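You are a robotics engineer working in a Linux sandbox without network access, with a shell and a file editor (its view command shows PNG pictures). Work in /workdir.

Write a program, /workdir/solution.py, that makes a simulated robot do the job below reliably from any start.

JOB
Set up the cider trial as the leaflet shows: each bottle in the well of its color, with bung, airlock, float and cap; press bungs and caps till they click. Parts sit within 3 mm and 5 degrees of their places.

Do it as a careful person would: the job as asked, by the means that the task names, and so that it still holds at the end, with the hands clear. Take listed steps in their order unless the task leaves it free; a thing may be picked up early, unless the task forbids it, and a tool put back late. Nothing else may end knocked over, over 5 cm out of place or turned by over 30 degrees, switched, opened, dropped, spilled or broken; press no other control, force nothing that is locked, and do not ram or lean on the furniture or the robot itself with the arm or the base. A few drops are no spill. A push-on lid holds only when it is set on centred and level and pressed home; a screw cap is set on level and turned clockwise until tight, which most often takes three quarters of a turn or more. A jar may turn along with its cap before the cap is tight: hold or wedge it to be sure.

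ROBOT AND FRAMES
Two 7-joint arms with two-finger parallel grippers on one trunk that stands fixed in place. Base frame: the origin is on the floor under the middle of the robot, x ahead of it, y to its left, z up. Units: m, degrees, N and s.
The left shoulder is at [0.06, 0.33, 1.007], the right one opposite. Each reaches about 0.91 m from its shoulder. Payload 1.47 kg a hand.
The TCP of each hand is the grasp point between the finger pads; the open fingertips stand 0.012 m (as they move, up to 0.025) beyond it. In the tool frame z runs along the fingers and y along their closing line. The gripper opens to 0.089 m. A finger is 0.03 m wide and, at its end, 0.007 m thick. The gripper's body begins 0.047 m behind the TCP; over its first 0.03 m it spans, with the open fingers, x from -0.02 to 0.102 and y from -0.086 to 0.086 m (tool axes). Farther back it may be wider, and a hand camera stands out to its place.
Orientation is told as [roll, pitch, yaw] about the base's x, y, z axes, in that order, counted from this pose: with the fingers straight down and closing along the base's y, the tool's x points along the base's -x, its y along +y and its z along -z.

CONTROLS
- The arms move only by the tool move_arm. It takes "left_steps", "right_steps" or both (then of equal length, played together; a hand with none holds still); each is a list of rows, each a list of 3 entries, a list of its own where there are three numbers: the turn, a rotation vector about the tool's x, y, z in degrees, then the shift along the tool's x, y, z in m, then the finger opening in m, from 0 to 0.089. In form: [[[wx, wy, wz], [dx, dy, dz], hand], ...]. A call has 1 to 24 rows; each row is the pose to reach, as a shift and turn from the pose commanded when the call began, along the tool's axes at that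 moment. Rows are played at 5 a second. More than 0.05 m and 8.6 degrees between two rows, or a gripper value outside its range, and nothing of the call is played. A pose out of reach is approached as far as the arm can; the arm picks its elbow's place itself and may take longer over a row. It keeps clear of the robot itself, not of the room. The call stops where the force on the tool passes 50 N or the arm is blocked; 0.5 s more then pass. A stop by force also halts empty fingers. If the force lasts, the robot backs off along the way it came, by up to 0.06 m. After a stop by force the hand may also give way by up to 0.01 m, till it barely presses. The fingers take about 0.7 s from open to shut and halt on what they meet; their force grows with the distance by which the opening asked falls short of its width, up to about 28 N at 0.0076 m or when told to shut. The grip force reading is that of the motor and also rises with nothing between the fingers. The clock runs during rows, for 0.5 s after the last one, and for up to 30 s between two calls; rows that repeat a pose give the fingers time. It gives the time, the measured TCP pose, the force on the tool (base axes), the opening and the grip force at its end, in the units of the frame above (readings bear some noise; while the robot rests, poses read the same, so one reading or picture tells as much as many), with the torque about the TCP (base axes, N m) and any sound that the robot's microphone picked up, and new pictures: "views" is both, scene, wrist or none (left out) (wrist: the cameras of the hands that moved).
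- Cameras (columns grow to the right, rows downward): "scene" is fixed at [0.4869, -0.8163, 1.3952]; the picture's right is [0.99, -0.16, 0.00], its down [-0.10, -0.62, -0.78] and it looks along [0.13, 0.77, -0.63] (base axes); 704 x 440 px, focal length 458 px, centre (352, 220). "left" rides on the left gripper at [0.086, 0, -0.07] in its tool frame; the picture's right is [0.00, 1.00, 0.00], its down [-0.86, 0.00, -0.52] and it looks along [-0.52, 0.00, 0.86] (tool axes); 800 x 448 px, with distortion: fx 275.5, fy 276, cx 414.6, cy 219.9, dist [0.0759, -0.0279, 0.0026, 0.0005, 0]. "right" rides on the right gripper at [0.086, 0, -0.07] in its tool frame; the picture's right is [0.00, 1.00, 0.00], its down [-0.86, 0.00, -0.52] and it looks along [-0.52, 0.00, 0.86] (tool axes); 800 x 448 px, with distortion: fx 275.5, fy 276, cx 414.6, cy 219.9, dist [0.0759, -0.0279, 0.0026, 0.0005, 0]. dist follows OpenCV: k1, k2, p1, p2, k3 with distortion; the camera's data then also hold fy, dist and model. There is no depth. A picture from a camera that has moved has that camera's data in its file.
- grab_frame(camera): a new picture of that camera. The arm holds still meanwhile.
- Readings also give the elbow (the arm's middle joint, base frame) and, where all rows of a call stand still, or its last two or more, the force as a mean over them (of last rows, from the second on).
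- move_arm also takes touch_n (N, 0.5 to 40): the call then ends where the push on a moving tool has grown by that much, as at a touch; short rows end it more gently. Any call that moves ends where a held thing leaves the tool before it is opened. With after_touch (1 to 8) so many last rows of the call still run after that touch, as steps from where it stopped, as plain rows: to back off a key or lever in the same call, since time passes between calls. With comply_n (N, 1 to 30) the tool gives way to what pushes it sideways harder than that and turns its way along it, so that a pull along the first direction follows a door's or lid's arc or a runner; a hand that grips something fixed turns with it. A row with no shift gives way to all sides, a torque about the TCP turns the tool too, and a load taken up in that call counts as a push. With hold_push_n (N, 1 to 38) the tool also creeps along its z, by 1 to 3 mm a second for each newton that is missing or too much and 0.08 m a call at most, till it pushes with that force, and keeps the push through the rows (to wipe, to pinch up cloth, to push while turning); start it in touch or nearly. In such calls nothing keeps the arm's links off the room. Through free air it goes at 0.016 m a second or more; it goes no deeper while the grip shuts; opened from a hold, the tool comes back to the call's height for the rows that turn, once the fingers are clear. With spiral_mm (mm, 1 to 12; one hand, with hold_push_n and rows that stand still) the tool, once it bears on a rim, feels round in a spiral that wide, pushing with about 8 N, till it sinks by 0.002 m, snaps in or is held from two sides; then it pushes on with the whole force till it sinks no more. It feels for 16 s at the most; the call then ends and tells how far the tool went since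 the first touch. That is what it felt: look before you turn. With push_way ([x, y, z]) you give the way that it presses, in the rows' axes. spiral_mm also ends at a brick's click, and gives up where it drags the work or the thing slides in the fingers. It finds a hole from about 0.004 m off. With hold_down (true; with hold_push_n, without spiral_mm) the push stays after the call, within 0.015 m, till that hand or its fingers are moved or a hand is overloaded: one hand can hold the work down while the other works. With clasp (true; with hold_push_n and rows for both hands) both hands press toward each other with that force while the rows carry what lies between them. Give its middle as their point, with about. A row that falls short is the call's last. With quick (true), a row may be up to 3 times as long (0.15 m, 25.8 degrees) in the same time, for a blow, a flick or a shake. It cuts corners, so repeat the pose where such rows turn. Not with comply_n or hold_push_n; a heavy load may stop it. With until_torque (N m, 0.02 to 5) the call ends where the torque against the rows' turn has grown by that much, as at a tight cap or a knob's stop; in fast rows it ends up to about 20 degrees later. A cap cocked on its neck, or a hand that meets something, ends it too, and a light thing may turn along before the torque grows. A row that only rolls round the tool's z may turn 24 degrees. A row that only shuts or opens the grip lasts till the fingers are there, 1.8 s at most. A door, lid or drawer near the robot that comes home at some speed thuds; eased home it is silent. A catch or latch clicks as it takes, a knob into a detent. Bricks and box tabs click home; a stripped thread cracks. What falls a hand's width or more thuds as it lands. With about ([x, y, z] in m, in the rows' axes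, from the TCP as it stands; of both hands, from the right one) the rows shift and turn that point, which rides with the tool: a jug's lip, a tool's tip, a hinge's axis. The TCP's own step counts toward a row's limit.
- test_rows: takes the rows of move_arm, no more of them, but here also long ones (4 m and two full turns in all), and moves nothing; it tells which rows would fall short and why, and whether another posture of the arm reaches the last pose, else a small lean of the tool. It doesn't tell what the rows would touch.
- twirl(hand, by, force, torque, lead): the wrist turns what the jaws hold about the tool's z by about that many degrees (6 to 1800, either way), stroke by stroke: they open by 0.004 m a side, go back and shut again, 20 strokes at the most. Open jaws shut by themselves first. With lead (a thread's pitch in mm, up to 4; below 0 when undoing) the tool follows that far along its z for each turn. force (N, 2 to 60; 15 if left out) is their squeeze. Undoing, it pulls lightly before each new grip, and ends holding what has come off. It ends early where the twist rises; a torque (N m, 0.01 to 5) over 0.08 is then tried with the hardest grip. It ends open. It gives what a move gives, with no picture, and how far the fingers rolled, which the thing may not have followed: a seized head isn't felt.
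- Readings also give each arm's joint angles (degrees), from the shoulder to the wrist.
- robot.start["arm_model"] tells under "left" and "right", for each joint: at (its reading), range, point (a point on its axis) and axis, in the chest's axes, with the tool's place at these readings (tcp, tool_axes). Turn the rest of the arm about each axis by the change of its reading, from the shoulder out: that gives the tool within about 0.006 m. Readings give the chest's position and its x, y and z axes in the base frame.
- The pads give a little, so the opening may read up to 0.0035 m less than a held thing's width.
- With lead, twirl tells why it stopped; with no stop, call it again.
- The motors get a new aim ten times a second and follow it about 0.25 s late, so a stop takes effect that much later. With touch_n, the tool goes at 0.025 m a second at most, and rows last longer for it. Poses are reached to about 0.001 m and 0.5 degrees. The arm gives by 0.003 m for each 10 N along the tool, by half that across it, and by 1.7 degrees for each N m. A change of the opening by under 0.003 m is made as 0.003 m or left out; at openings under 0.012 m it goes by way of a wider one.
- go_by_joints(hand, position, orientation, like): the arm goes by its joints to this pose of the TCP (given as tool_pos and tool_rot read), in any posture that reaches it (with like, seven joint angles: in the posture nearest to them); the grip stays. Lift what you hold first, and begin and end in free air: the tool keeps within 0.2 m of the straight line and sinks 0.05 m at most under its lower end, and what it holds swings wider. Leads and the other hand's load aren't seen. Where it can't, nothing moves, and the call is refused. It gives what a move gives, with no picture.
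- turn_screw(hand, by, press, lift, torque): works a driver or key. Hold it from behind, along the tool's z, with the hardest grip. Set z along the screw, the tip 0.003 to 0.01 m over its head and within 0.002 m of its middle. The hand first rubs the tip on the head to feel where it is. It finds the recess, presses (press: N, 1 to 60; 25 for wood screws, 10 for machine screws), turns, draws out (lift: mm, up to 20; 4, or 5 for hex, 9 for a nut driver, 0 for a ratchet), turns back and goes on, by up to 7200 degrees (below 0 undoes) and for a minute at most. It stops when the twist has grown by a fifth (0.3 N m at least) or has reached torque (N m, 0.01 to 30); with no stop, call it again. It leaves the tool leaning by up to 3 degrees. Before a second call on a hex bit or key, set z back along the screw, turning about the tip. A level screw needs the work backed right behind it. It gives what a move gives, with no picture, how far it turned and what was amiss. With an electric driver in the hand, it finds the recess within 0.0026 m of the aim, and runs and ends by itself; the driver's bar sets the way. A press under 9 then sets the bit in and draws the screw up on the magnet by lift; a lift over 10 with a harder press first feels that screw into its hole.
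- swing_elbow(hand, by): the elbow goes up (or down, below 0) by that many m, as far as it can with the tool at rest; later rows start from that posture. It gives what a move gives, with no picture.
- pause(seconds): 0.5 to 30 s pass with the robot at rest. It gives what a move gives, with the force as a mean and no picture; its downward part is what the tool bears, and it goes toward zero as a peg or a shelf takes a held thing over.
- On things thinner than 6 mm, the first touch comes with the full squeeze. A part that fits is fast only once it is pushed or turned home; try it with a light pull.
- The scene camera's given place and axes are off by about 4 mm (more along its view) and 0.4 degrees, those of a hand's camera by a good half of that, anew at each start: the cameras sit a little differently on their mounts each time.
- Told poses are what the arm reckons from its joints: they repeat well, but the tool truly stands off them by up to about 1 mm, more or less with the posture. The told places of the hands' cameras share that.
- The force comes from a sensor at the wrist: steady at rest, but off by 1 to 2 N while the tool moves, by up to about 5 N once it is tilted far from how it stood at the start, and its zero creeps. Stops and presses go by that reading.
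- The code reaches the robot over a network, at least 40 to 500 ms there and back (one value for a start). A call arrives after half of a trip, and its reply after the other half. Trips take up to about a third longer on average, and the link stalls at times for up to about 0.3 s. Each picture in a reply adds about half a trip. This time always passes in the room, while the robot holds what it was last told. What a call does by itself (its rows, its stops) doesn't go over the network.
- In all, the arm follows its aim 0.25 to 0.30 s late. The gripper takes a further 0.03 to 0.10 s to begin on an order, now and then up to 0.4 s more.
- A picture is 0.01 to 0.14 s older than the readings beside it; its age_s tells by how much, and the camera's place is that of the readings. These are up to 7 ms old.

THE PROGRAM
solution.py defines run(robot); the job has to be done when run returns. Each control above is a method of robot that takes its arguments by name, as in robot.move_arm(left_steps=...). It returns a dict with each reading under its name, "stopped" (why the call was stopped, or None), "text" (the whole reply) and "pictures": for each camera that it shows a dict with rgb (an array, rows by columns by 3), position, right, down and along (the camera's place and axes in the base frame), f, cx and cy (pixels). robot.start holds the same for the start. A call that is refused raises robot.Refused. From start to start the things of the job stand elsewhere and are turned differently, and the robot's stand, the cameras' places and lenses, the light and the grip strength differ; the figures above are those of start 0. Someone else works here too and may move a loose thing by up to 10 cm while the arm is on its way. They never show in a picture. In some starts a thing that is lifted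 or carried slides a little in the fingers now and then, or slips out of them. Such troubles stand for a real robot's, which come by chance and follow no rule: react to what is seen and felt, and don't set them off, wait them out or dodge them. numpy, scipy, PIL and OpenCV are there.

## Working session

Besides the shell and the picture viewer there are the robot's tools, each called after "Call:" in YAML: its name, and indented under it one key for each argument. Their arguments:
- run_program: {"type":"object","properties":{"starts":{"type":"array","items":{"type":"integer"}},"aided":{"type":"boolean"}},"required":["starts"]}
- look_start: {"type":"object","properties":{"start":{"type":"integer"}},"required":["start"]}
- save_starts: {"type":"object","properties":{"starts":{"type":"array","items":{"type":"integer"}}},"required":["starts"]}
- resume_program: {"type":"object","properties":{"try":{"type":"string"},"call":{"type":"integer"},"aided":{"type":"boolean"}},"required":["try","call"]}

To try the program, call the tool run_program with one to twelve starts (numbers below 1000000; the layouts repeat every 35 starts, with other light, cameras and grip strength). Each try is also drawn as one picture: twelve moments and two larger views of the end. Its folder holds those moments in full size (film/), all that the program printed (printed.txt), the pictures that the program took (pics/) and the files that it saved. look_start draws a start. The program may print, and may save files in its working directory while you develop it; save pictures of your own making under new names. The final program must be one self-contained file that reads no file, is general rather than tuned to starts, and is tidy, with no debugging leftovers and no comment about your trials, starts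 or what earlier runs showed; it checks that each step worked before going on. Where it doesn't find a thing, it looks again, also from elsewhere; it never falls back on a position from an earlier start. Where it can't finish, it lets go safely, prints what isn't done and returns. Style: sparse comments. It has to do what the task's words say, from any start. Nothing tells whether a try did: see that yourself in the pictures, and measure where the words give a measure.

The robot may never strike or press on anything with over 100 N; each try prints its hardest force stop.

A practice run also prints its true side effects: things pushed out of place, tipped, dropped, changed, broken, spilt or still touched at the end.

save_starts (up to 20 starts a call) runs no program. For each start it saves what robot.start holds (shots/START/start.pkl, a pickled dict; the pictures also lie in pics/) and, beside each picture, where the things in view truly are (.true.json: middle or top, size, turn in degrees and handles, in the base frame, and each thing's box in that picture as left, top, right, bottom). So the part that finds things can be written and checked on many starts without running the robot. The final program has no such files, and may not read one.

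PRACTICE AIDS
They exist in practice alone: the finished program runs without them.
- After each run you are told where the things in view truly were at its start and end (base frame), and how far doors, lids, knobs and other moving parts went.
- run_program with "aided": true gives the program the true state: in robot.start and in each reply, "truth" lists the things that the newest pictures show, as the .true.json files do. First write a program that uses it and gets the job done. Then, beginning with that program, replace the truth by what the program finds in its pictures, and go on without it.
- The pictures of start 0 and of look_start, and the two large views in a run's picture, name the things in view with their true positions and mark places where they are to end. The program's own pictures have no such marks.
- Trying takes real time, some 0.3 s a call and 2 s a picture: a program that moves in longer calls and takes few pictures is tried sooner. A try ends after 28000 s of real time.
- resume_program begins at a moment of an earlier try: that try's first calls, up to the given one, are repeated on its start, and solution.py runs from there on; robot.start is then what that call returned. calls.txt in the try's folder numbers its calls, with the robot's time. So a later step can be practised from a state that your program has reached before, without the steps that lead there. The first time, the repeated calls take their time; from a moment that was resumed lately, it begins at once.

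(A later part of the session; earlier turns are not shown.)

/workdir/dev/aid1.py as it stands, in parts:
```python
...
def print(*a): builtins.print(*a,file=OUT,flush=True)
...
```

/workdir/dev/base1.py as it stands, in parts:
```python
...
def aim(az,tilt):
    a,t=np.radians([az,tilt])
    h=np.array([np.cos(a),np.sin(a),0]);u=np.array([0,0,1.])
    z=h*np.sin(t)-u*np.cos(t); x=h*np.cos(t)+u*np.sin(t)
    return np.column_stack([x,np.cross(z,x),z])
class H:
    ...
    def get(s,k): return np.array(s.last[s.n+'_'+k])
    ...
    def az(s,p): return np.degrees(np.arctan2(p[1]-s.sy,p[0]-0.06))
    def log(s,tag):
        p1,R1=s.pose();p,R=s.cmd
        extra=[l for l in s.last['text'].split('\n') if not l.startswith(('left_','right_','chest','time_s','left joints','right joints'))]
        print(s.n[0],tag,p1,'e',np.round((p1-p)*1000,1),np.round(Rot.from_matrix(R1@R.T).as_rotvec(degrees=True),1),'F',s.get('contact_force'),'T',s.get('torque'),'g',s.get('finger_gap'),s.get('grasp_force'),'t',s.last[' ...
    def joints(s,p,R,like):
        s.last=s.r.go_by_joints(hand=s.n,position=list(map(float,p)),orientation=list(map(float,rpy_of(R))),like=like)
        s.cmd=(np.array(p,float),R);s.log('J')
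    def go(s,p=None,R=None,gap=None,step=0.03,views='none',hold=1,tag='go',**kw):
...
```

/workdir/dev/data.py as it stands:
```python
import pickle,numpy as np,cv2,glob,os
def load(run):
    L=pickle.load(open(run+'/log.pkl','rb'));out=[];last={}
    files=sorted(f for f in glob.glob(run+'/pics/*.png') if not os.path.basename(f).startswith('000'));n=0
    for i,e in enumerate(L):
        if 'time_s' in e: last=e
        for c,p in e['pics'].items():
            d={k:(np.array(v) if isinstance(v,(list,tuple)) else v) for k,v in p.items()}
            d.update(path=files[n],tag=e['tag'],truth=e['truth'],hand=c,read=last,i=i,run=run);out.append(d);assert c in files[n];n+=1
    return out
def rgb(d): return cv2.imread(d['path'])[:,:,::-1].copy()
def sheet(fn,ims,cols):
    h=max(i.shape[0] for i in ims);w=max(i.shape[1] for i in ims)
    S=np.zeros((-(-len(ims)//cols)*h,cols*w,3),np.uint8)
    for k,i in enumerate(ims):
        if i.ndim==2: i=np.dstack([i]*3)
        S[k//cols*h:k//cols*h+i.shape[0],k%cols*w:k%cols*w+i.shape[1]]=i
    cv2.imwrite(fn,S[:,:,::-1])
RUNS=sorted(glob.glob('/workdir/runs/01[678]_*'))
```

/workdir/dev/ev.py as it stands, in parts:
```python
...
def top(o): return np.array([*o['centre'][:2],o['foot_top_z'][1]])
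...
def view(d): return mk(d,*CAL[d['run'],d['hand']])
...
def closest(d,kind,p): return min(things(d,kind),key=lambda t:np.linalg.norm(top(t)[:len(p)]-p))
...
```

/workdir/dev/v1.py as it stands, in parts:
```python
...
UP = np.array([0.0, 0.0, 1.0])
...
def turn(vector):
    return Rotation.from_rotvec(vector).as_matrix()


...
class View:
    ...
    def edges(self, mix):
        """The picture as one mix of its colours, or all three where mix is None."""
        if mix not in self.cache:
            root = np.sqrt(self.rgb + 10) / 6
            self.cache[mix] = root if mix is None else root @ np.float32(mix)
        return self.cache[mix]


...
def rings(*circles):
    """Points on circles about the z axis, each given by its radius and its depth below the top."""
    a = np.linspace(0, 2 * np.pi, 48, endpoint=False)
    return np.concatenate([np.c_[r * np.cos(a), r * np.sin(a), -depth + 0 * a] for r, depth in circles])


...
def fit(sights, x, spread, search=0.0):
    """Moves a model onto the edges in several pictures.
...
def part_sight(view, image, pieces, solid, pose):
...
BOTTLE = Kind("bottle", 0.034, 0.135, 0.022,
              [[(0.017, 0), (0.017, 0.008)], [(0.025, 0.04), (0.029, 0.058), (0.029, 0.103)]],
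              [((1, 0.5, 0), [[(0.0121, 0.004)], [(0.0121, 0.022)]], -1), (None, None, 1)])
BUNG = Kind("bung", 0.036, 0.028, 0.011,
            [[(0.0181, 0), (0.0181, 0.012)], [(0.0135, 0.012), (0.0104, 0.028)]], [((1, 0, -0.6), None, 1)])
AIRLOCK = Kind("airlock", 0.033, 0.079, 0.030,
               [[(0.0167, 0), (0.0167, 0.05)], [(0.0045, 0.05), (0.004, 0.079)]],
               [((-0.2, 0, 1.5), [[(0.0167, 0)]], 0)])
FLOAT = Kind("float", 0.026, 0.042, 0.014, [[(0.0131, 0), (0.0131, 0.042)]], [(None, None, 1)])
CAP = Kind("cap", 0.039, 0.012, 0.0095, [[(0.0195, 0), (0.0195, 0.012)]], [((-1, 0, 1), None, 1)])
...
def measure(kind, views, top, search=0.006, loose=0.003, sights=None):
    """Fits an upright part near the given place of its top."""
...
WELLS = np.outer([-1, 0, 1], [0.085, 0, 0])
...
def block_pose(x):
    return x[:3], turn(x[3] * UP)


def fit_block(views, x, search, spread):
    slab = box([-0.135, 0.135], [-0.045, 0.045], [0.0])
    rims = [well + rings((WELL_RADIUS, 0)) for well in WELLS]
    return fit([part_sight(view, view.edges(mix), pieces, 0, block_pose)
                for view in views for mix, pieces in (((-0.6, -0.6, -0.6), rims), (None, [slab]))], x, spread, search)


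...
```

View /workdir/pics/a.png

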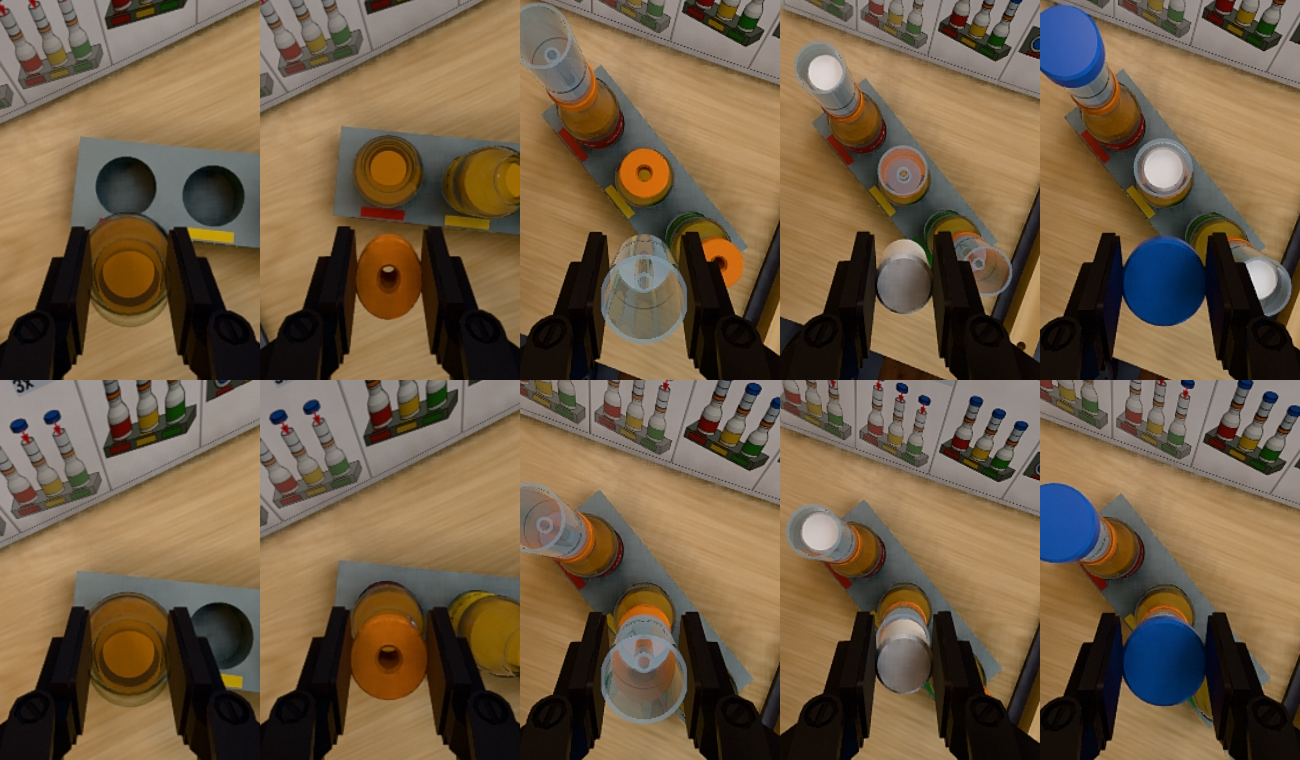

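```bash
cd /workdir/dev; cat > t6.py <<'E'
from ev import *
import collections
KD={k.name:k for k in(BOTTLE,BUNG,AIRLOCK,FLOAT,CAP)}
HS={'bottle':BOTTLE.sights,'bung':BUNG.sights,'airlock':[((-.2,0,1.5),[rings((.0167,0))],0),((-.2,0,1.5),[rings((.0167,0),(.0167,.05))],0)],'float':[(None,FLOAT.body,1),(None,[rings((.0131,0))],0)],'cap':CAP.sights}
def held(kind,v,o,A):
    def pose(x):
        R=v.tool@A@turn([0,x[3],0]);piv=np.array([0,0,-kind.grip/2])
        return v.tcp+v.tool@(o+A@(x[:3]+piv))-R@piv,R*[1,1+x[4],1]
    x,q=fit([part_sight(v,v.edges(m),p,s,pose) for m,p,s in HS[kind.name]],[0,0,0,0,-.22 if kind is BUNG else 0],[.002,.001,.002,.02,.1 if kind is BUNG else .005],.005)
    return x,q,pose(x)
E=collections.defaultdict(list)
for r in RUNS:
    D=load(r)
    for i,d in enumerate(D):
        t=d['tag'].split();k=t[0]
        if t[-1]!='target' or not D[i-1]['tag'].endswith('shut'): continue
        kind=KD[k];V=[view(e) for e in D[i-3:i+1]];p=top(closest(D[i-1],k,V[2].tcp[:2]))
        p,q=measure(kind,V[:2],p)
        s=V[2];hd=np.cross(s.tool[:,1],-UP);hd*=np.sign(hd@s.tool[:,2]);A=s.tool.T@np.c_[hd,np.cross(UP,hd),UP];o=s.tool.T@(p-s.tcp)
        x0,q0,_=held(kind,s,o,A);x1,q1,(P,R)=held(kind,V[3],o,A);v=V[3]
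        tr=closest(d,k,v.tcp[:2]);hd=R[:,0]
        if k=='bottle':
            b=[t for t in d['truth'] if 'block' in t['name']][0];B,qt=fit_block([v],[*b['centre'][:2],.775,np.radians(b['yaw'])],.006,[.003,.003,.0005,.01])
            W=B[:3]+WELLS@block_pose(B)[1].T;W0=np.array([*b['centre'][:2],.775])+WELLS@turn(np.radians(b['yaw'])*UP).T;j=np.linalg.norm(W-P-.055*hd,axis=1).argmin();T,T0=W[j],W0[j]
            if P[1]>-.2 and np.linalg.norm((T-P-.055*hd)[:2])>.02: continue
        else:
            uk={'bung':'bottle','airlock':'bung','float':'airlock','cap':'airlock'}[k];T0=top(closest(d,uk,(P+.055*hd)[:2]))
            if np.linalg.norm((T0-P-.055*hd)[:2])>.02: continue
            T,qt=measure(KD[uk],[v],T0,.005,.0005)
        e=(T-(P-R[:,2]*kind.height/2))-(T0-tr['centre'])
        E[k].append([*x0[:3]*1000,np.degrees(x0[3]),q0,*x1[:3]*1000,np.degrees(x1[3]),x1[4],q1,qt,e@hd*1000,e@np.cross(UP,hd)*1000,e[2]*1000])
print('        shut x y z pitch q | target x y z pitch squash q | qt | rel err rad lat z')
for k,a in E.items():
    a=np.array(a);print(k,len(a));print(' mean',a.mean(0));print(' sd  ',a.std(0));print(' min ',a.min(0));print(' max ',a.max(0))
E
time python t6.py
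```

```text
        shut x y z pitch q | target x y z pitch squash q | qt | rel err rad lat z
bottle 57
 mean [-0.4  -0.13 -0.99 -0.51  0.95 -0.39 -0.15 -0.96 -0.53  0.    0.93  0.79  0.09  0.41  0.06]
 sd   [0.41 0.4  0.67 0.72 0.04 0.47 0.52 1.18 0.56 0.   0.03 0.12 0.72 0.51 1.21]
 min  [-1.02 -0.98 -2.02 -1.25  0.79 -1.43 -1.53 -3.13 -1.3   0.    0.83  0.57 -1.53 -0.81 -4.02]
 max  [0.76 0.75 1.27 2.11 1.   0.94 0.76 3.8  1.5  0.   0.99 0.97 1.86 1.79 1.62]
bung 53
 mean [ 0.1   0.08 -0.37 -0.03  0.99  0.12  0.08 -1.85  0.01 -0.21  0.98  0.81  1.19  0.1   1.37]
 sd   [0.22 0.61 0.43 0.07 0.02 0.35 0.54 0.58 0.06 0.02 0.03 0.06 0.73 0.49 0.68]
 min  [-0.41 -1.42 -1.39 -0.29  0.9  -0.64 -1.04 -3.16 -0.2  -0.24  0.86  0.65 -0.44 -0.88 -0.11]
 max  [ 0.58  1.35  0.62  0.22  1.    0.89  1.12 -0.05  0.16 -0.18  1.    0.92  2.53  1.06  2.79]
airlock 53
 mean [ 0.02  0.09 -0.38 -0.62  0.97 -0.07  0.13 -0.56 -0.59 -0.    0.96  0.95 -0.23  0.17 -0.37]
 sd   [0.25 0.96 0.53 0.29 0.03 0.33 1.04 0.64 0.32 0.   0.04 0.05 0.57 0.53 0.84]
 min  [-0.52 -2.47 -1.47 -1.17  0.86 -0.64 -2.05 -1.72 -1.33 -0.    0.84  0.79 -1.63 -0.95 -1.81]
 max  [ 0.64  2.35  0.75  0.22  1.    0.62  2.56  1.08  0.23 -0.    1.    1.    1.04  1.38  2.57]
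float 53
 mean [ 0.11 -0.   -0.22  0.39  0.83 -0.02  0.03 -0.21  0.31 -0.    0.93  0.99 -0.41  0.19  0.36]
 sd   [0.22 0.98 0.75 0.24 0.07 0.39 0.92 0.55 0.28 0.   0.04 0.03 0.6  0.49 0.81]
 min  [-0.6  -2.88 -2.98 -0.14  0.66 -1.34 -2.36 -1.47 -0.4  -0.    0.83  0.83 -2.08 -0.76 -1.16]
 max  [0.61 2.04 0.97 0.77 1.   0.73 1.79 1.1  0.85 0.   1.   1.   0.6  1.29 3.02]
cap 49
 mean [-0.09 -0.   -0.7   0.17  0.97 -0.37  0.01 -2.23  0.04 -0.    0.98  0.99  0.25  0.29  2.43]
 sd   [0.74 0.87 0.55 0.22 0.04 0.96 0.95 0.66 0.15 0.   0.03 0.04 0.61 0.49 0.99]
 min  [-0.95 -2.89 -1.86 -0.28  0.86 -1.84 -2.8  -4.22 -0.45 -0.    0.86  0.84 -1.04 -0.86  0.51]
 max  [ 4.18  1.39  0.84  0.82  1.    4.48  1.6  -0.65  0.54  0.    1.    1.    1.55  1.35  5.22]
real	0m23.609s
user	0m23.221s
sys	0m0.571s
```

```bash
cd /workdir/dev; sed -e 's/^import collections/import collections\ndef edges(self,mix):\n    if mix not in self.cache:\n        root=self.rgb\/(12*np.sqrt(cv2.GaussianBlur(self.rgb,(0,0),6)+10))*0+self.rgb\/115\n        self.cache[mix]=root if mix is None else root@np.float32(mix)\n    return self.cache[mix]\nView.edges=edges/' t6.py > t6b.py; python t6b.py | grep -v -E "min|max"
```

```text
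        shut x y z pitch q | target x y z pitch squash q | qt | rel err rad lat z
bottle 57
 mean [-0.42 -0.12 -1.07 -0.52  0.94 -0.41 -0.14 -1.06 -0.59  0.    0.94  0.79  0.07  0.41  0.04]
 sd   [0.4  0.4  0.62 0.72 0.05 0.46 0.52 1.09 0.47 0.   0.04 0.12 0.68 0.51 1.22]
bung 53
 mean [-0.03  0.06 -0.57 -0.02  0.99  0.12  0.32 -1.15  0.03 -0.24  0.68  0.79  0.85 -0.11  0.82]
 sd   [0.22 0.6  0.38 0.06 0.03 0.34 0.65 0.79 0.07 0.02 0.13 0.06 0.64 0.53 0.95]
airlock 53
 mean [-0.07  0.1  -0.52 -0.56  0.98 -0.16  0.13 -0.64 -0.52 -0.    0.96  0.98  0.1   0.1  -0.14]
 sd   [0.27 0.96 0.53 0.44 0.03 0.33 1.04 0.64 0.31 0.   0.04 0.03 0.55 0.54 0.84]
float 53
 mean [-0.01  0.02 -0.52  0.47  0.82 -0.07  0.03  0.04  0.43  0.    0.95  0.99 -0.24  0.19  0.43]
 sd   [0.23 0.98 0.91 0.23 0.07 0.4  0.92 0.56 0.28 0.   0.03 0.02 0.58 0.49 0.81]
cap 49
 mean [-0.37 -0.03 -1.24  0.22  0.95 -0.4  -0.02 -1.21  0.12 -0.    0.99  0.99  0.27  0.28  1.74]
 sd   [0.77 0.87 0.63 0.23 0.03 0.92 0.95 0.55 0.11 0.   0.02 0.02 0.54 0.5  0.84]
```

```bash
cd /workdir; cp solution.py dev/sol_aided.py; cat dev/base1.py > solution.py; cat >> solution.py <<'E'
def mg(h,p,R):
    v=p-0.247*R[:,2]-[0.06,h.sy,1.007];a=v@R[:,2];return 0.6488-np.hypot(a,np.sqrt(v@v-a*a)-0.076)
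def run(robot):
    L,h=H(robot,'left'),H(robot,'right');L.log=h.log=lambda t:0
    for k in (L,h): k.joints([0.58,k.sy*1.3,1.05],aim(0,30),[0,0,0,130,0,0,0])
    def to(p,a,t):
        p=np.array(p);R=aim(h.az(p)+a,t);t0=h.last['time_s']
        p0,Ra=h.cmd;w=Rot.from_matrix(Ra.T@R).as_rotvec();n=int(np.linalg.norm(w)/2.5)+1
        for i in range(1,n+1): h.go(p0+(p-p0)*i/n,Ra@Rot.from_rotvec(w*i/n).as_matrix(),hold=2)
        p1,R1=h.pose()
        print(p[:2],a,t,'m%.0f'%(1000*mg(h,p,R)),'e%.1f/%.1f'%(1000*np.linalg.norm(p1-p),np.degrees(Rot.from_matrix(R1@R.T).magnitude())),'%.0fs'%(h.last['time_s']-t0),h.get('joint angles').round().astype(int),h.get('elbow').round(2),(h.last['stopped'] or '')[:60])
    A=[0.62,-0.56,0.86];B=[0.62,-0.12,0.86];C=[0.62,-0.12,1.0]
    to([.62,-.56,1.0],0,30)
    for a,t in((0,60),(0,30),(90,30),(90,-30),(90,30),(-90,30),(-90,-30),(-90,30),(-60,60),(0,30),(60,60),(0,30),(130,30),(0,30),(-130,30),(0,30)): to(A,a,t)
    to([.62,-.56,1.0],0,30);to(C,0,30);to([.58,-.2,.95],0,-30);to([.75,-.05,.98],0,65);to([.75,-.05,1.02],0,80);to([.68,-.05,.98],0,65);to(C,0,30)
E
```

```text
(no output)
```

Call:
run_program:
  starts: [0]

```text
start 0: the program ran to its end; ended at 78 s after 27 calls; force stops 0; side effects: none; picture: runs/019_start0/film.png
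truly, at the start (base frame, m): soapstone block middle [0.797, -0.039, 0.757], turned -70.0 degrees; red label bottle middle [0.707, 0.353, 0.815], turned -102.0 degrees; airlock middle [0.587, -0.303, 0.789], turned -91.0 degrees; airlock float middle [0.586, -0.368, 0.769], turned -91.0 degrees; yellow label bottle middle [0.796, 0.334, 0.815], turned -102.0 degrees; airlock middle [0.677, -0.305, 0.789], turned -91.0 degrees; airlock float middle [0.676, -0.37, 0.769], turned -91.0 degrees; green label bottle middle [0.619, 0.371, 0.815], turned -102.0 degrees; airlock middle [0.767, -0.307, 0.789], turned -91.0 degrees; airlock float middle [0.766, -0.371, 0.769], turned -91.0 degrees; rubber bung middle [0.6, 0.278, 0.762], turned -102.0 degrees; dust cap middle [0.585, -0.434, 0.754], turned -91.0 degrees; rubber bung middle [0.688, 0.26, 0.762], turned -102.0 degrees; dust cap middle [0.675, -0.436, 0.754], turned -91.0 degrees; rubber bung middle [0.776, 0.241, 0.762], turned -102.0 degrees; dust cap middle [0.765, -0.437, 0.754], turned -91.0 degrees
truly, at the end (base frame, m): soapstone block middle [0.797, -0.039, 0.757], turned -70.0 degrees; red label bottle middle [0.707, 0.353, 0.815], turned -102.0 degrees; airlock middle [0.587, -0.303, 0.789], turned -91.0 degrees; airlock float middle [0.586, -0.368, 0.769], turned -91.0 degrees; yellow label bottle middle [0.796, 0.334, 0.815], turned -102.0 degrees; airlock middle [0.677, -0.305, 0.789], turned -91.0 degrees; airlock float middle [0.676, -0.37, 0.769], turned -91.0 degrees; green label bottle middle [0.619, 0.371, 0.815], turned -102.0 degrees; airlock middle [0.767, -0.307, 0.789], turned -91.0 degrees; airlock float middle [0.766, -0.371, 0.769], turned -91.0 degrees; rubber bung middle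 [0.6, 0.278, 0.762], turned -102.0 degrees; dust cap middle [0.585, -0.434, 0.754], turned -91.0 degrees; rubber bung middle [0.688, 0.26, 0.762], turned -102.0 degrees; dust cap middle [0.675, -0.436, 0.754], turned -91.0 degrees; rubber bung middle [0.776, 0.241, 0.762], turned -102.0 degrees; dust cap middle [0.765, -0.437, 0.754], turned -91.0 degrees
[ 0.62 -0.56] 0 30 m200 e0.4/0.2 2s [ -2   7 -20 116   5  28  -4] [ 0.14 -0.35  1.29] 
[ 0.62 -0.56] 0 60 m284 e0.4/0.1 2s [-45  34  28 135  11 -47 -20] [ 0.22 -0.46  1.22] 
[ 0.62 -0.56] 0 30 m232 e0.3/0.3 2s [ -2  22 -18 122  29   8 -23] [ 0.21 -0.35  1.26] 
[ 0.62 -0.56] 90 30 m102 e0.5/0.2 4s [ -41   36   11   88   26   64 -112] [ 0.23 -0.46  1.21] 
[ 0.62 -0.56] 90 -30 m102 e0.3/0.1 3s [ -4  37 -10  87 -26  64 -68] [ 0.28 -0.36  1.21] 
[ 0.62 -0.56] 90 30 m102 e0.2/0.1 3s [ -41   37   12   87   25   64 -112] [ 0.23 -0.46  1.21] 
[ 0.62 -0.56] -90 30 m102 e2.1/123.4 3s [ -31   72   14   22    2  112 -147] [ 0.32 -0.47  1.05] 
[ 0.62 -0.56] -90 -30 m102 e2.4/123.4 3s [ -18   21   -3  116  -44   24 -107] [ 0.21 -0.38  1.26] 
[ 0.62 -0.56] -90 30 m102 e2.2/123.4 3s [ -32   70   16   26    1  111 -147] [ 0.32 -0.47  1.06] 
[ 0.62 -0.56] -60 60 m191 e3.6/154.1 1s [ -32   70   16   27    1  110 -147] [ 0.32 -0.47  1.06] 
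[ 0.62 -0.56] 0 30 m232 e3.9/154.0 3s [ -21   39   12   83  -36   73 -174] [ 0.27 -0.4   1.2 ] 
[ 0.62 -0.56] 60 60 m191 e3.4/176.3 2s [ -40   64   63   73  -88  112 -175] [ 0.3  -0.47  1.11] 
[ 0.62 -0.56] 0 30 m232 e4.4/176.4 3s [ -80   68   85   99  -76   76 -136] [ 0.16 -0.59  1.11] 
[ 0.62 -0.56] 130 30 m21 e5.0/124.9 3s [ -61   38   58  111  -89   65 -175] [ 0.2  -0.49  1.22] 
[ 0.62 -0.56] 0 30 m232 e5.0/124.7 5s [ -90   52   69  113  -42   31 -112] [ 0.11 -0.57  1.17] 
[ 0.62 -0.56] -130 30 m21 e5.0/124.7 5s [-65  63  59 130  17 -74 -50] [ 0.22 -0.56  1.12] 
[ 0.62 -0.56] 0 30 m232 e4.8/124.9 5s [ -91   54   71  113  -46   32 -110] [ 0.1  -0.58  1.16] 
[ 0.62 -0.56] 0 30 m200 e100.0/124.8 2s [-118   47   98  128  -37   41 -109] [ 0.01 -0.54  1.21] 
[ 0.62 -0.12] 0 30 m207 e791.1/125.0 4s [-154   69   88  126  -68   66 -176] [-0.16 -0.5   1.11] 
[ 0.58 -0.2 ] 0 -30 m24 e641.7/124.7 3s [-166  104   68  137 -148   20 -132] [-0.2  -0.45  0.92] 
[ 0.75 -0.05] 0 65 m160 e955.0/125.1 4s [-138   70   72  117  -70   90 -175] [-0.12 -0.55  1.09] 
[ 0.75 -0.05] 0 80 m160 e964.6/124.9 2s [-131   70   72  110  -66  106 -175] [-0.09 -0.57  1.09] 
[ 0.68 -0.05] 0 65 m224 e926.0/124.7 2s [-133   90   90  104  -84  114 -175] [-0.1  -0.58  1.01] 
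[ 0.62 -0.12] 0 30 m207 e790.3/124.9 2s [-151  101  101  125  -87   95 -170] [-0.17 -0.52  0.96]
```

```bash
cd /workdir
cat dev/base1.py > solution.py; cat >> solution.py <<'E'
def mg(h,p,R):
    v=p-0.247*R[:,2]-[0.06,h.sy,1.007];a=v@R[:,2];return 0.6488-np.hypot(a,np.sqrt(v@v-a*a)-0.076)
def run(robot):
    L,h=H(robot,'left'),H(robot,'right');L.log=h.log=lambda t:0
    for k in (L,h): k.joints([0.58,k.sy*1.3,1.05],aim(0,30),[0,0,0,130,0,0,0])
    st=[0,30]
    def to(p,a,t):
        p=np.array(p);R=aim(h.az(p)+a,t);t0=h.last['time_s'];p0=h.cmd[0];g=np.array([h.az(p)+a,t]);n=int(np.abs(g-st).max()/45)+1
        for i in range(1,n+1):
            h.go(p0+(p-p0)*i/n,aim(*(st+(g-st)*i/n)),hold=2);p1,R1=h.pose()
            if Rot.from_matrix(R1@h.cmd[1].T).magnitude()>.03 or np.linalg.norm(p1-h.cmd[0])>.003: print('resync');h.cmd=h.pose()
        st[:]=g
        print(p[:2],a,t,'m%.0f'%(1000*mg(h,p,R)),'e%.1f/%.1f'%(1000*np.linalg.norm(p1-p),np.degrees(Rot.from_matrix(R1@R.T).magnitude())),'%.0fs'%(h.last['time_s']-t0),*h.get('joint angles').round().astype(int),'ez',h.get('elbow').round(2)[2],(h.last['stopped'] or '')[:60])
    A=[0.62,-0.56,0.86];C=[0.62,-0.12,1.0]
    to([.62,-.56,1.0],0,30)
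    for a,t in((-90,30),(-90,-30),(-60,60),(0,30),(60,60),(90,60),(0,30),(120,30),(0,30),(-120,30),(0,30),(60,-20),(-60,-20),(0,30)): to(A,a,t)
    to([.62,-.56,1.0],0,30);to(C,0,30);to([.58,-.2,.95],0,-30);to([.75,-.05,.98],0,65);to([.75,-.05,1.02],0,80);to([.68,-.05,.98],0,65);to(C,0,30)
    for a,t in((90,30),(90,-30),(-90,-30),(0,30)): to([.62,-.12,.95],a,t)
E
```

```text
(no output)
```

Call:
run_program:
  starts: [0]

```text
start 0: the program ran to its end; ended at 132 s after 61 calls; force stops 0; side effects: none; picture: runs/020_start0/film.png
truly, at the start (base frame, m): soapstone block middle [0.797, -0.039, 0.757], turned -70.0 degrees; red label bottle middle [0.707, 0.353, 0.815], turned -102.0 degrees; airlock middle [0.587, -0.303, 0.789], turned -91.0 degrees; airlock float middle [0.586, -0.368, 0.769], turned -91.0 degrees; yellow label bottle middle [0.796, 0.334, 0.815], turned -102.0 degrees; airlock middle [0.677, -0.305, 0.789], turned -91.0 degrees; airlock float middle [0.676, -0.37, 0.769], turned -91.0 degrees; green label bottle middle [0.619, 0.371, 0.815], turned -102.0 degrees; airlock middle [0.767, -0.307, 0.789], turned -91.0 degrees; airlock float middle [0.766, -0.371, 0.769], turned -91.0 degrees; rubber bung middle [0.6, 0.278, 0.762], turned -102.0 degrees; dust cap middle [0.585, -0.434, 0.754], turned -91.0 degrees; rubber bung middle [0.688, 0.26, 0.762], turned -102.0 degrees; dust cap middle [0.675, -0.436, 0.754], turned -91.0 degrees; rubber bung middle [0.776, 0.241, 0.762], turned -102.0 degrees; dust cap middle [0.765, -0.437, 0.754], turned -91.0 degrees
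truly, at the end (base frame, m): soapstone block middle [0.797, -0.039, 0.757], turned -70.0 degrees; red label bottle middle [0.707, 0.353, 0.815], turned -102.0 degrees; airlock middle [0.587, -0.303, 0.789], turned -91.0 degrees; airlock float middle [0.586, -0.368, 0.769], turned -91.0 degrees; yellow label bottle middle [0.796, 0.334, 0.815], turned -102.0 degrees; airlock middle [0.677, -0.305, 0.789], turned -91.0 degrees; airlock float middle [0.676, -0.37, 0.769], turned -91.0 degrees; green label bottle middle [0.619, 0.371, 0.815], turned -102.0 degrees; airlock middle [0.767, -0.307, 0.789], turned -91.0 degrees; airlock float middle [0.766, -0.371, 0.769], turned -91.0 degrees; rubber bung middle [0.6, 0.278, 0.762], turned -102.0 degrees; dust cap middle [0.585, -0.434, 0.754], turned -91.0 degrees; rubber bung middle [0.688, 0.26, 0.762], turned -102.0 degrees; dust cap middle [0.675, -0.436, 0.754], turned -91.0 degrees; rubber bung middle [0.776, 0.241, 0.762], turned -102.0 degrees; dust cap middle [0.765, -0.437, 0.754], turned -91.0 degrees
[ 0.62 -0.56] 0 30 m200 e0.8/0.1 2s -2 7 -20 116 5 28 -4 ez 1.29 
[ 0.62 -0.56] -90 30 m102 e0.7/0.2 6s 16 42 -38 88 -6 60 100 ez 1.2 
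[ 0.62 -0.56] -90 -30 m102 e0.7/0.2 4s -21 38 -15 86 41 71 60 ez 1.21 
[ 0.62 -0.56] -60 60 m191 e0.7/0.1 6s 42 48 -58 111 -38 32 113 ez 1.18 
[ 0.62 -0.56] 0 30 m232 e0.5/0.2 4s -40 21 16 122 -24 8 18 ez 1.26 
[ 0.62 -0.56] 60 60 m191 e0.6/0.2 4s -101 84 78 112 -36 31 -63 ez 1.03 
[ 0.62 -0.56] 90 60 m79 e0.6/0.3 2s -85 89 85 79 -28 74 -87 ez 1.01 
[ 0.62 -0.56] 0 30 m232 e0.7/0.2 6s -51 23 27 121 -40 10 30 ez 1.26 
[ 0.62 -0.56] 120 30 m39 e0.3/0.3 7s -64 69 69 62 -33 91 -107 ez 1.09 
[ 0.62 -0.56] 0 30 m232 e0.5/0.2 7s -51 23 27 121 -40 11 31 ez 1.26 
[ 0.62 -0.56] -120 30 m39 e0.7/0.2 7s -14 50 2 62 -24 89 134 ez 1.16 
[ 0.62 -0.56] 0 30 m232 e0.5/0.2 7s -50 23 26 121 -39 10 30 ez 1.26 
[ 0.62 -0.56] 60 -20 m63 e0.4/0.3 4s -40 48 37 72 -41 85 -36 ez 1.17 
[ 0.62 -0.56] -60 -20 m63 e0.6/0.4 7s -48 45 30 74 -4 75 60 ez 1.18 
[ 0.62 -0.56] 0 30 m232 e0.2/0.0 5s -53 24 28 121 -41 11 31 ez 1.26 
[ 0.62 -0.56] 0 30 m200 e0.8/0.1 2s -70 10 49 116 -14 29 10 ez 1.29 
[ 0.62 -0.12] 0 30 m207 e0.4/0.2 4s -42 12 65 117 -22 30 15 ez 1.29 
[ 0.58 -0.2 ] 0 -30 m24 e0.5/0.3 4s -7 51 44 53 -26 115 15 ez 1.16 
[ 0.75 -0.05] 0 65 m160 e0.4/0.2 6s -8 37 33 87 -134 8 116 ez 1.21 
[ 0.75 -0.05] 0 80 m160 e0.4/0.2 2s -22 39 53 95 -164 24 136 ez 1.21 
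[ 0.68 -0.05] 0 65 m224 e0.6/0.1 2s -19 28 45 104 -147 12 129 ez 1.25 
[ 0.62 -0.12] 0 30 m207 e0.2/0.2 3s -34 9 56 117 -15 29 11 ez 1.29 
[ 0.62 -0.12] 90 30 m90 e0.5/0.3 6s -35 50 69 84 -17 72 -82 ez 1.18 
[ 0.62 -0.12] 90 -30 m90 e0.4/0.1 4s 0 38 46 80 -54 88 -59 ez 1.22 
resync
resync
resync
resync
[ 0.62 -0.12] -90 -30 m90 e2.8/132.2 6s 23 65 30 21 -44 122 -35 ez 1.09 
resync
[ 0.62 -0.12] 0 30 m223 e1.1/0.2 7s -18 11 39 121 -17 20 12 ez 1.29
```

```bash
cd /workdir
cd dev; cat > fin.py <<'E'
import pickle,sys,glob,numpy as np
def stacks(T):
    b=[t for t in T if 'block' in t['name']][0];y=np.radians(b['yaw']);out=[]
    for k in(-1,0,1):
        w=np.array(b['centre'][:2])+k*.085*np.array([np.cos(y),np.sin(y)])
        S=sorted([t for t in T if 'block' not in t['name'] and np.linalg.norm(t['centre'][:2]-w)<.02],key=lambda t:t['centre'][2])
        out.append([(t['name'],1000*np.linalg.norm(t['centre'][:2]-w),t['tilt'],t['foot_top_z'][1]) for t in S])
    return out
if __name__=='__main__':
  for r in sorted(glob.glob('/workdir/runs/018*')):
    L=pickle.load(open(r+'/log.pkl','rb'))
    print(r[-2:],' | '.join(' '.join('%.0f/%d'%s[1:3] for s in S) for S in stacks(L[-1]['truth'])))
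E
python fin.py; grep -h -E "^   (bung|cap|bottle|airlock|float) " ../runs/018_start1[01]/out.txt | cut -c1-70 | head -32; grep -n "heard" ../runs/018_start10/out.txt | head -4; python - <<'E'
import pickle
L=pickle.load(open('/workdir/runs/018_start10/log.pkl','rb'))
print(set(k for e in L for k in e))
E
```

```text
10 1/0 1/0 1/0 2/0 1/0 | 1/0 1/0 1/0 0/0 1/0 | 0/0 0/0 0/0 1/0 0/0
11 1/0 1/0 1/0 1/0 1/0 | 0/0 0/0 0/0 1/0 0/0 | 1/0 1/1 0/1 1/1 1/1
12 2/0 2/0 1/0 1/0 1/0 | 1/0 1/0 1/0 0/0 1/0 | 2/0 2/0 1/0 1/0 1/0
13 0/0 0/0 0/0 2/0 0/0 | 1/0 1/0 1/0 1/0 1/0 | 1/0 1/0 0/0 1/0 0/0
14 0/0 0/0 0/0 0/0 0/0 | 0/0 0/0 0/0 2/0 0/0 | 1/0 1/0 1/0 1/0 1/0
15 0/0 0/0 0/0 1/0 0/0 | 1/0 1/0 1/0 1/0 1/0 | 1/0 1/0 1/0 2/0 1/0
16 1/0 1/0 0/0 1/0 0/0 | 1/0 1/0 1/0 1/0 1/0 | 1/0 1/0 1/0 1/0 1/0
17 1/0 1/0 1/0 1/0 1/0 | 0/0 0/0 0/0 1/0 0/0 | 0/0 0/0 0/0 1/0 0/0
18 1/0 1/0 1/0 1/0 1/0 | 0/0 0/0 0/0 1/0 0/0 | 1/0 1/0 1/0 1/0 1/0
19 0/0 0/0 0/0 2/0 0/0 | 0/0 0/1 1/1 1/1 1/1 | 1/0 1/0 1/0 0/0 1/0
t8 1/0 1/0 1/0 1/0 1/0 | 1/0 1/0 1/0 1/0 1/0 | 2/0 2/0 1/0 1/0 1/0
t9 1/0 1/0 1/0 1/0 1/0 | 0/0 | 0/0 0/0 1/0 1/0 1/0
   bottle left tilt 35 sank 25.6 F [-2.4  0.9  8.2] 
   bottle left tilt 30 sank 26.4 F [ 0.1 -0.2  6.8] 
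   bottle left tilt 30 sank 25.7 F [-1.8  0.4  7.3] 
   bung left tilt 30 sank 10.4 F [-2.1  1.2 12.4] 
   bung left tilt 30 sank 10.3 F [-2.7  1.  13.7] 
   bung left tilt 30 sank 10.9 F [-2.9  1.5 13.8] 
   airlock left tilt 40 sank 24.4 F [-1.   0.5  3. ] 
   airlock right tilt 30 sank 24.8 F [-1.2  1.1  4.7] 
   airlock right tilt 30 sank 24.2 F [-0.1  1.7  4.1] 
   float right tilt 40 sank 26.5 F [-0.1 -0.3  0. ] 
   float right tilt 30 sank 26.4 F [-0.1 -0.7  0.2] 
   float right tilt 30 sank 26.0 F [-0.1  0.1  0. ] 
   cap right tilt 40 sank 9.8 F [-0.2  0.2  3.5] 
   cap right tilt 30 sank 6.8 F [-1.5 -0.5  6.5] 
   cap right tilt 30 sank 9.5 F [-0.5 -0.3  4.6] 
   bottle left tilt 40 sank 25.9 F [-1.7  0.9  7.4] 
   bottle left tilt 30 sank 26.5 F [-1.3  0.8  7. ] 
   bottle left tilt 30 sank 25.7 F [ 0.5 -0.2  7.3] 
   bung right tilt 30 sank 10.4 F [-2.  -1.6 14. ] 
   bung left tilt 30 sank 10.5 F [-3.1  1.2 13.9] 
   bung left tilt 30 sank 10.4 F [-1.4  1.  12.5] 
   airlock left tilt 40 sank 24.1 F [-1.4  0.8  4.3] 
   airlock right tilt 30 sank 24.1 F [-0.4 -0.1  3.1] 
   airlock right tilt 30 sank 23.8 F [-0.9 -0.5  4. ] 
   float right tilt 40 sank 24.8 F [0.2 0.2 0.2] 
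   float right tilt 30 sank 24.5 F [0.1 0.1 0.1] 
   float right tilt 30 sank 24.8 F [0.4 0.3 0.4] 
   cap right tilt 40 sank 7.3 F [-0.6 -0.7  5. ] 
   cap right tilt 30 sank 7.3 F [-1.  -0.3  5.3] 
   cap right tilt 30 sank 6.9 F [-1.1 -0.6  6. ] 
13:       bung press heard: snap
19:       bung press heard: snap
25:       bung press heard: snap
49:       cap press heard: snap
{'right_contact_force', 'right_mean force', 'left_tool_pos', 'tag', 'right_tool_pos', 'right_tool_rot', 'left_contact_force', 'left_grasp_force', 'call', 'time_s', "right joints allow a turn about the tool's z of", 'chest axes', 'taken', 'truth', 'left_elbow', 'stopped in row 4 (left hand)', 'right_elbow', 'right_joint angles', 'stops so far', 'left_mean force', 'left_finger_gap', 'left_tool_rot', 'pics', 'heard', 'left_torque', 'chest position', "left joints allow a turn about the tool's z of", 'right_grasp_force', 'right_torque', 'right_finger_gap', 'stopped', 'left_joint angles'}
```

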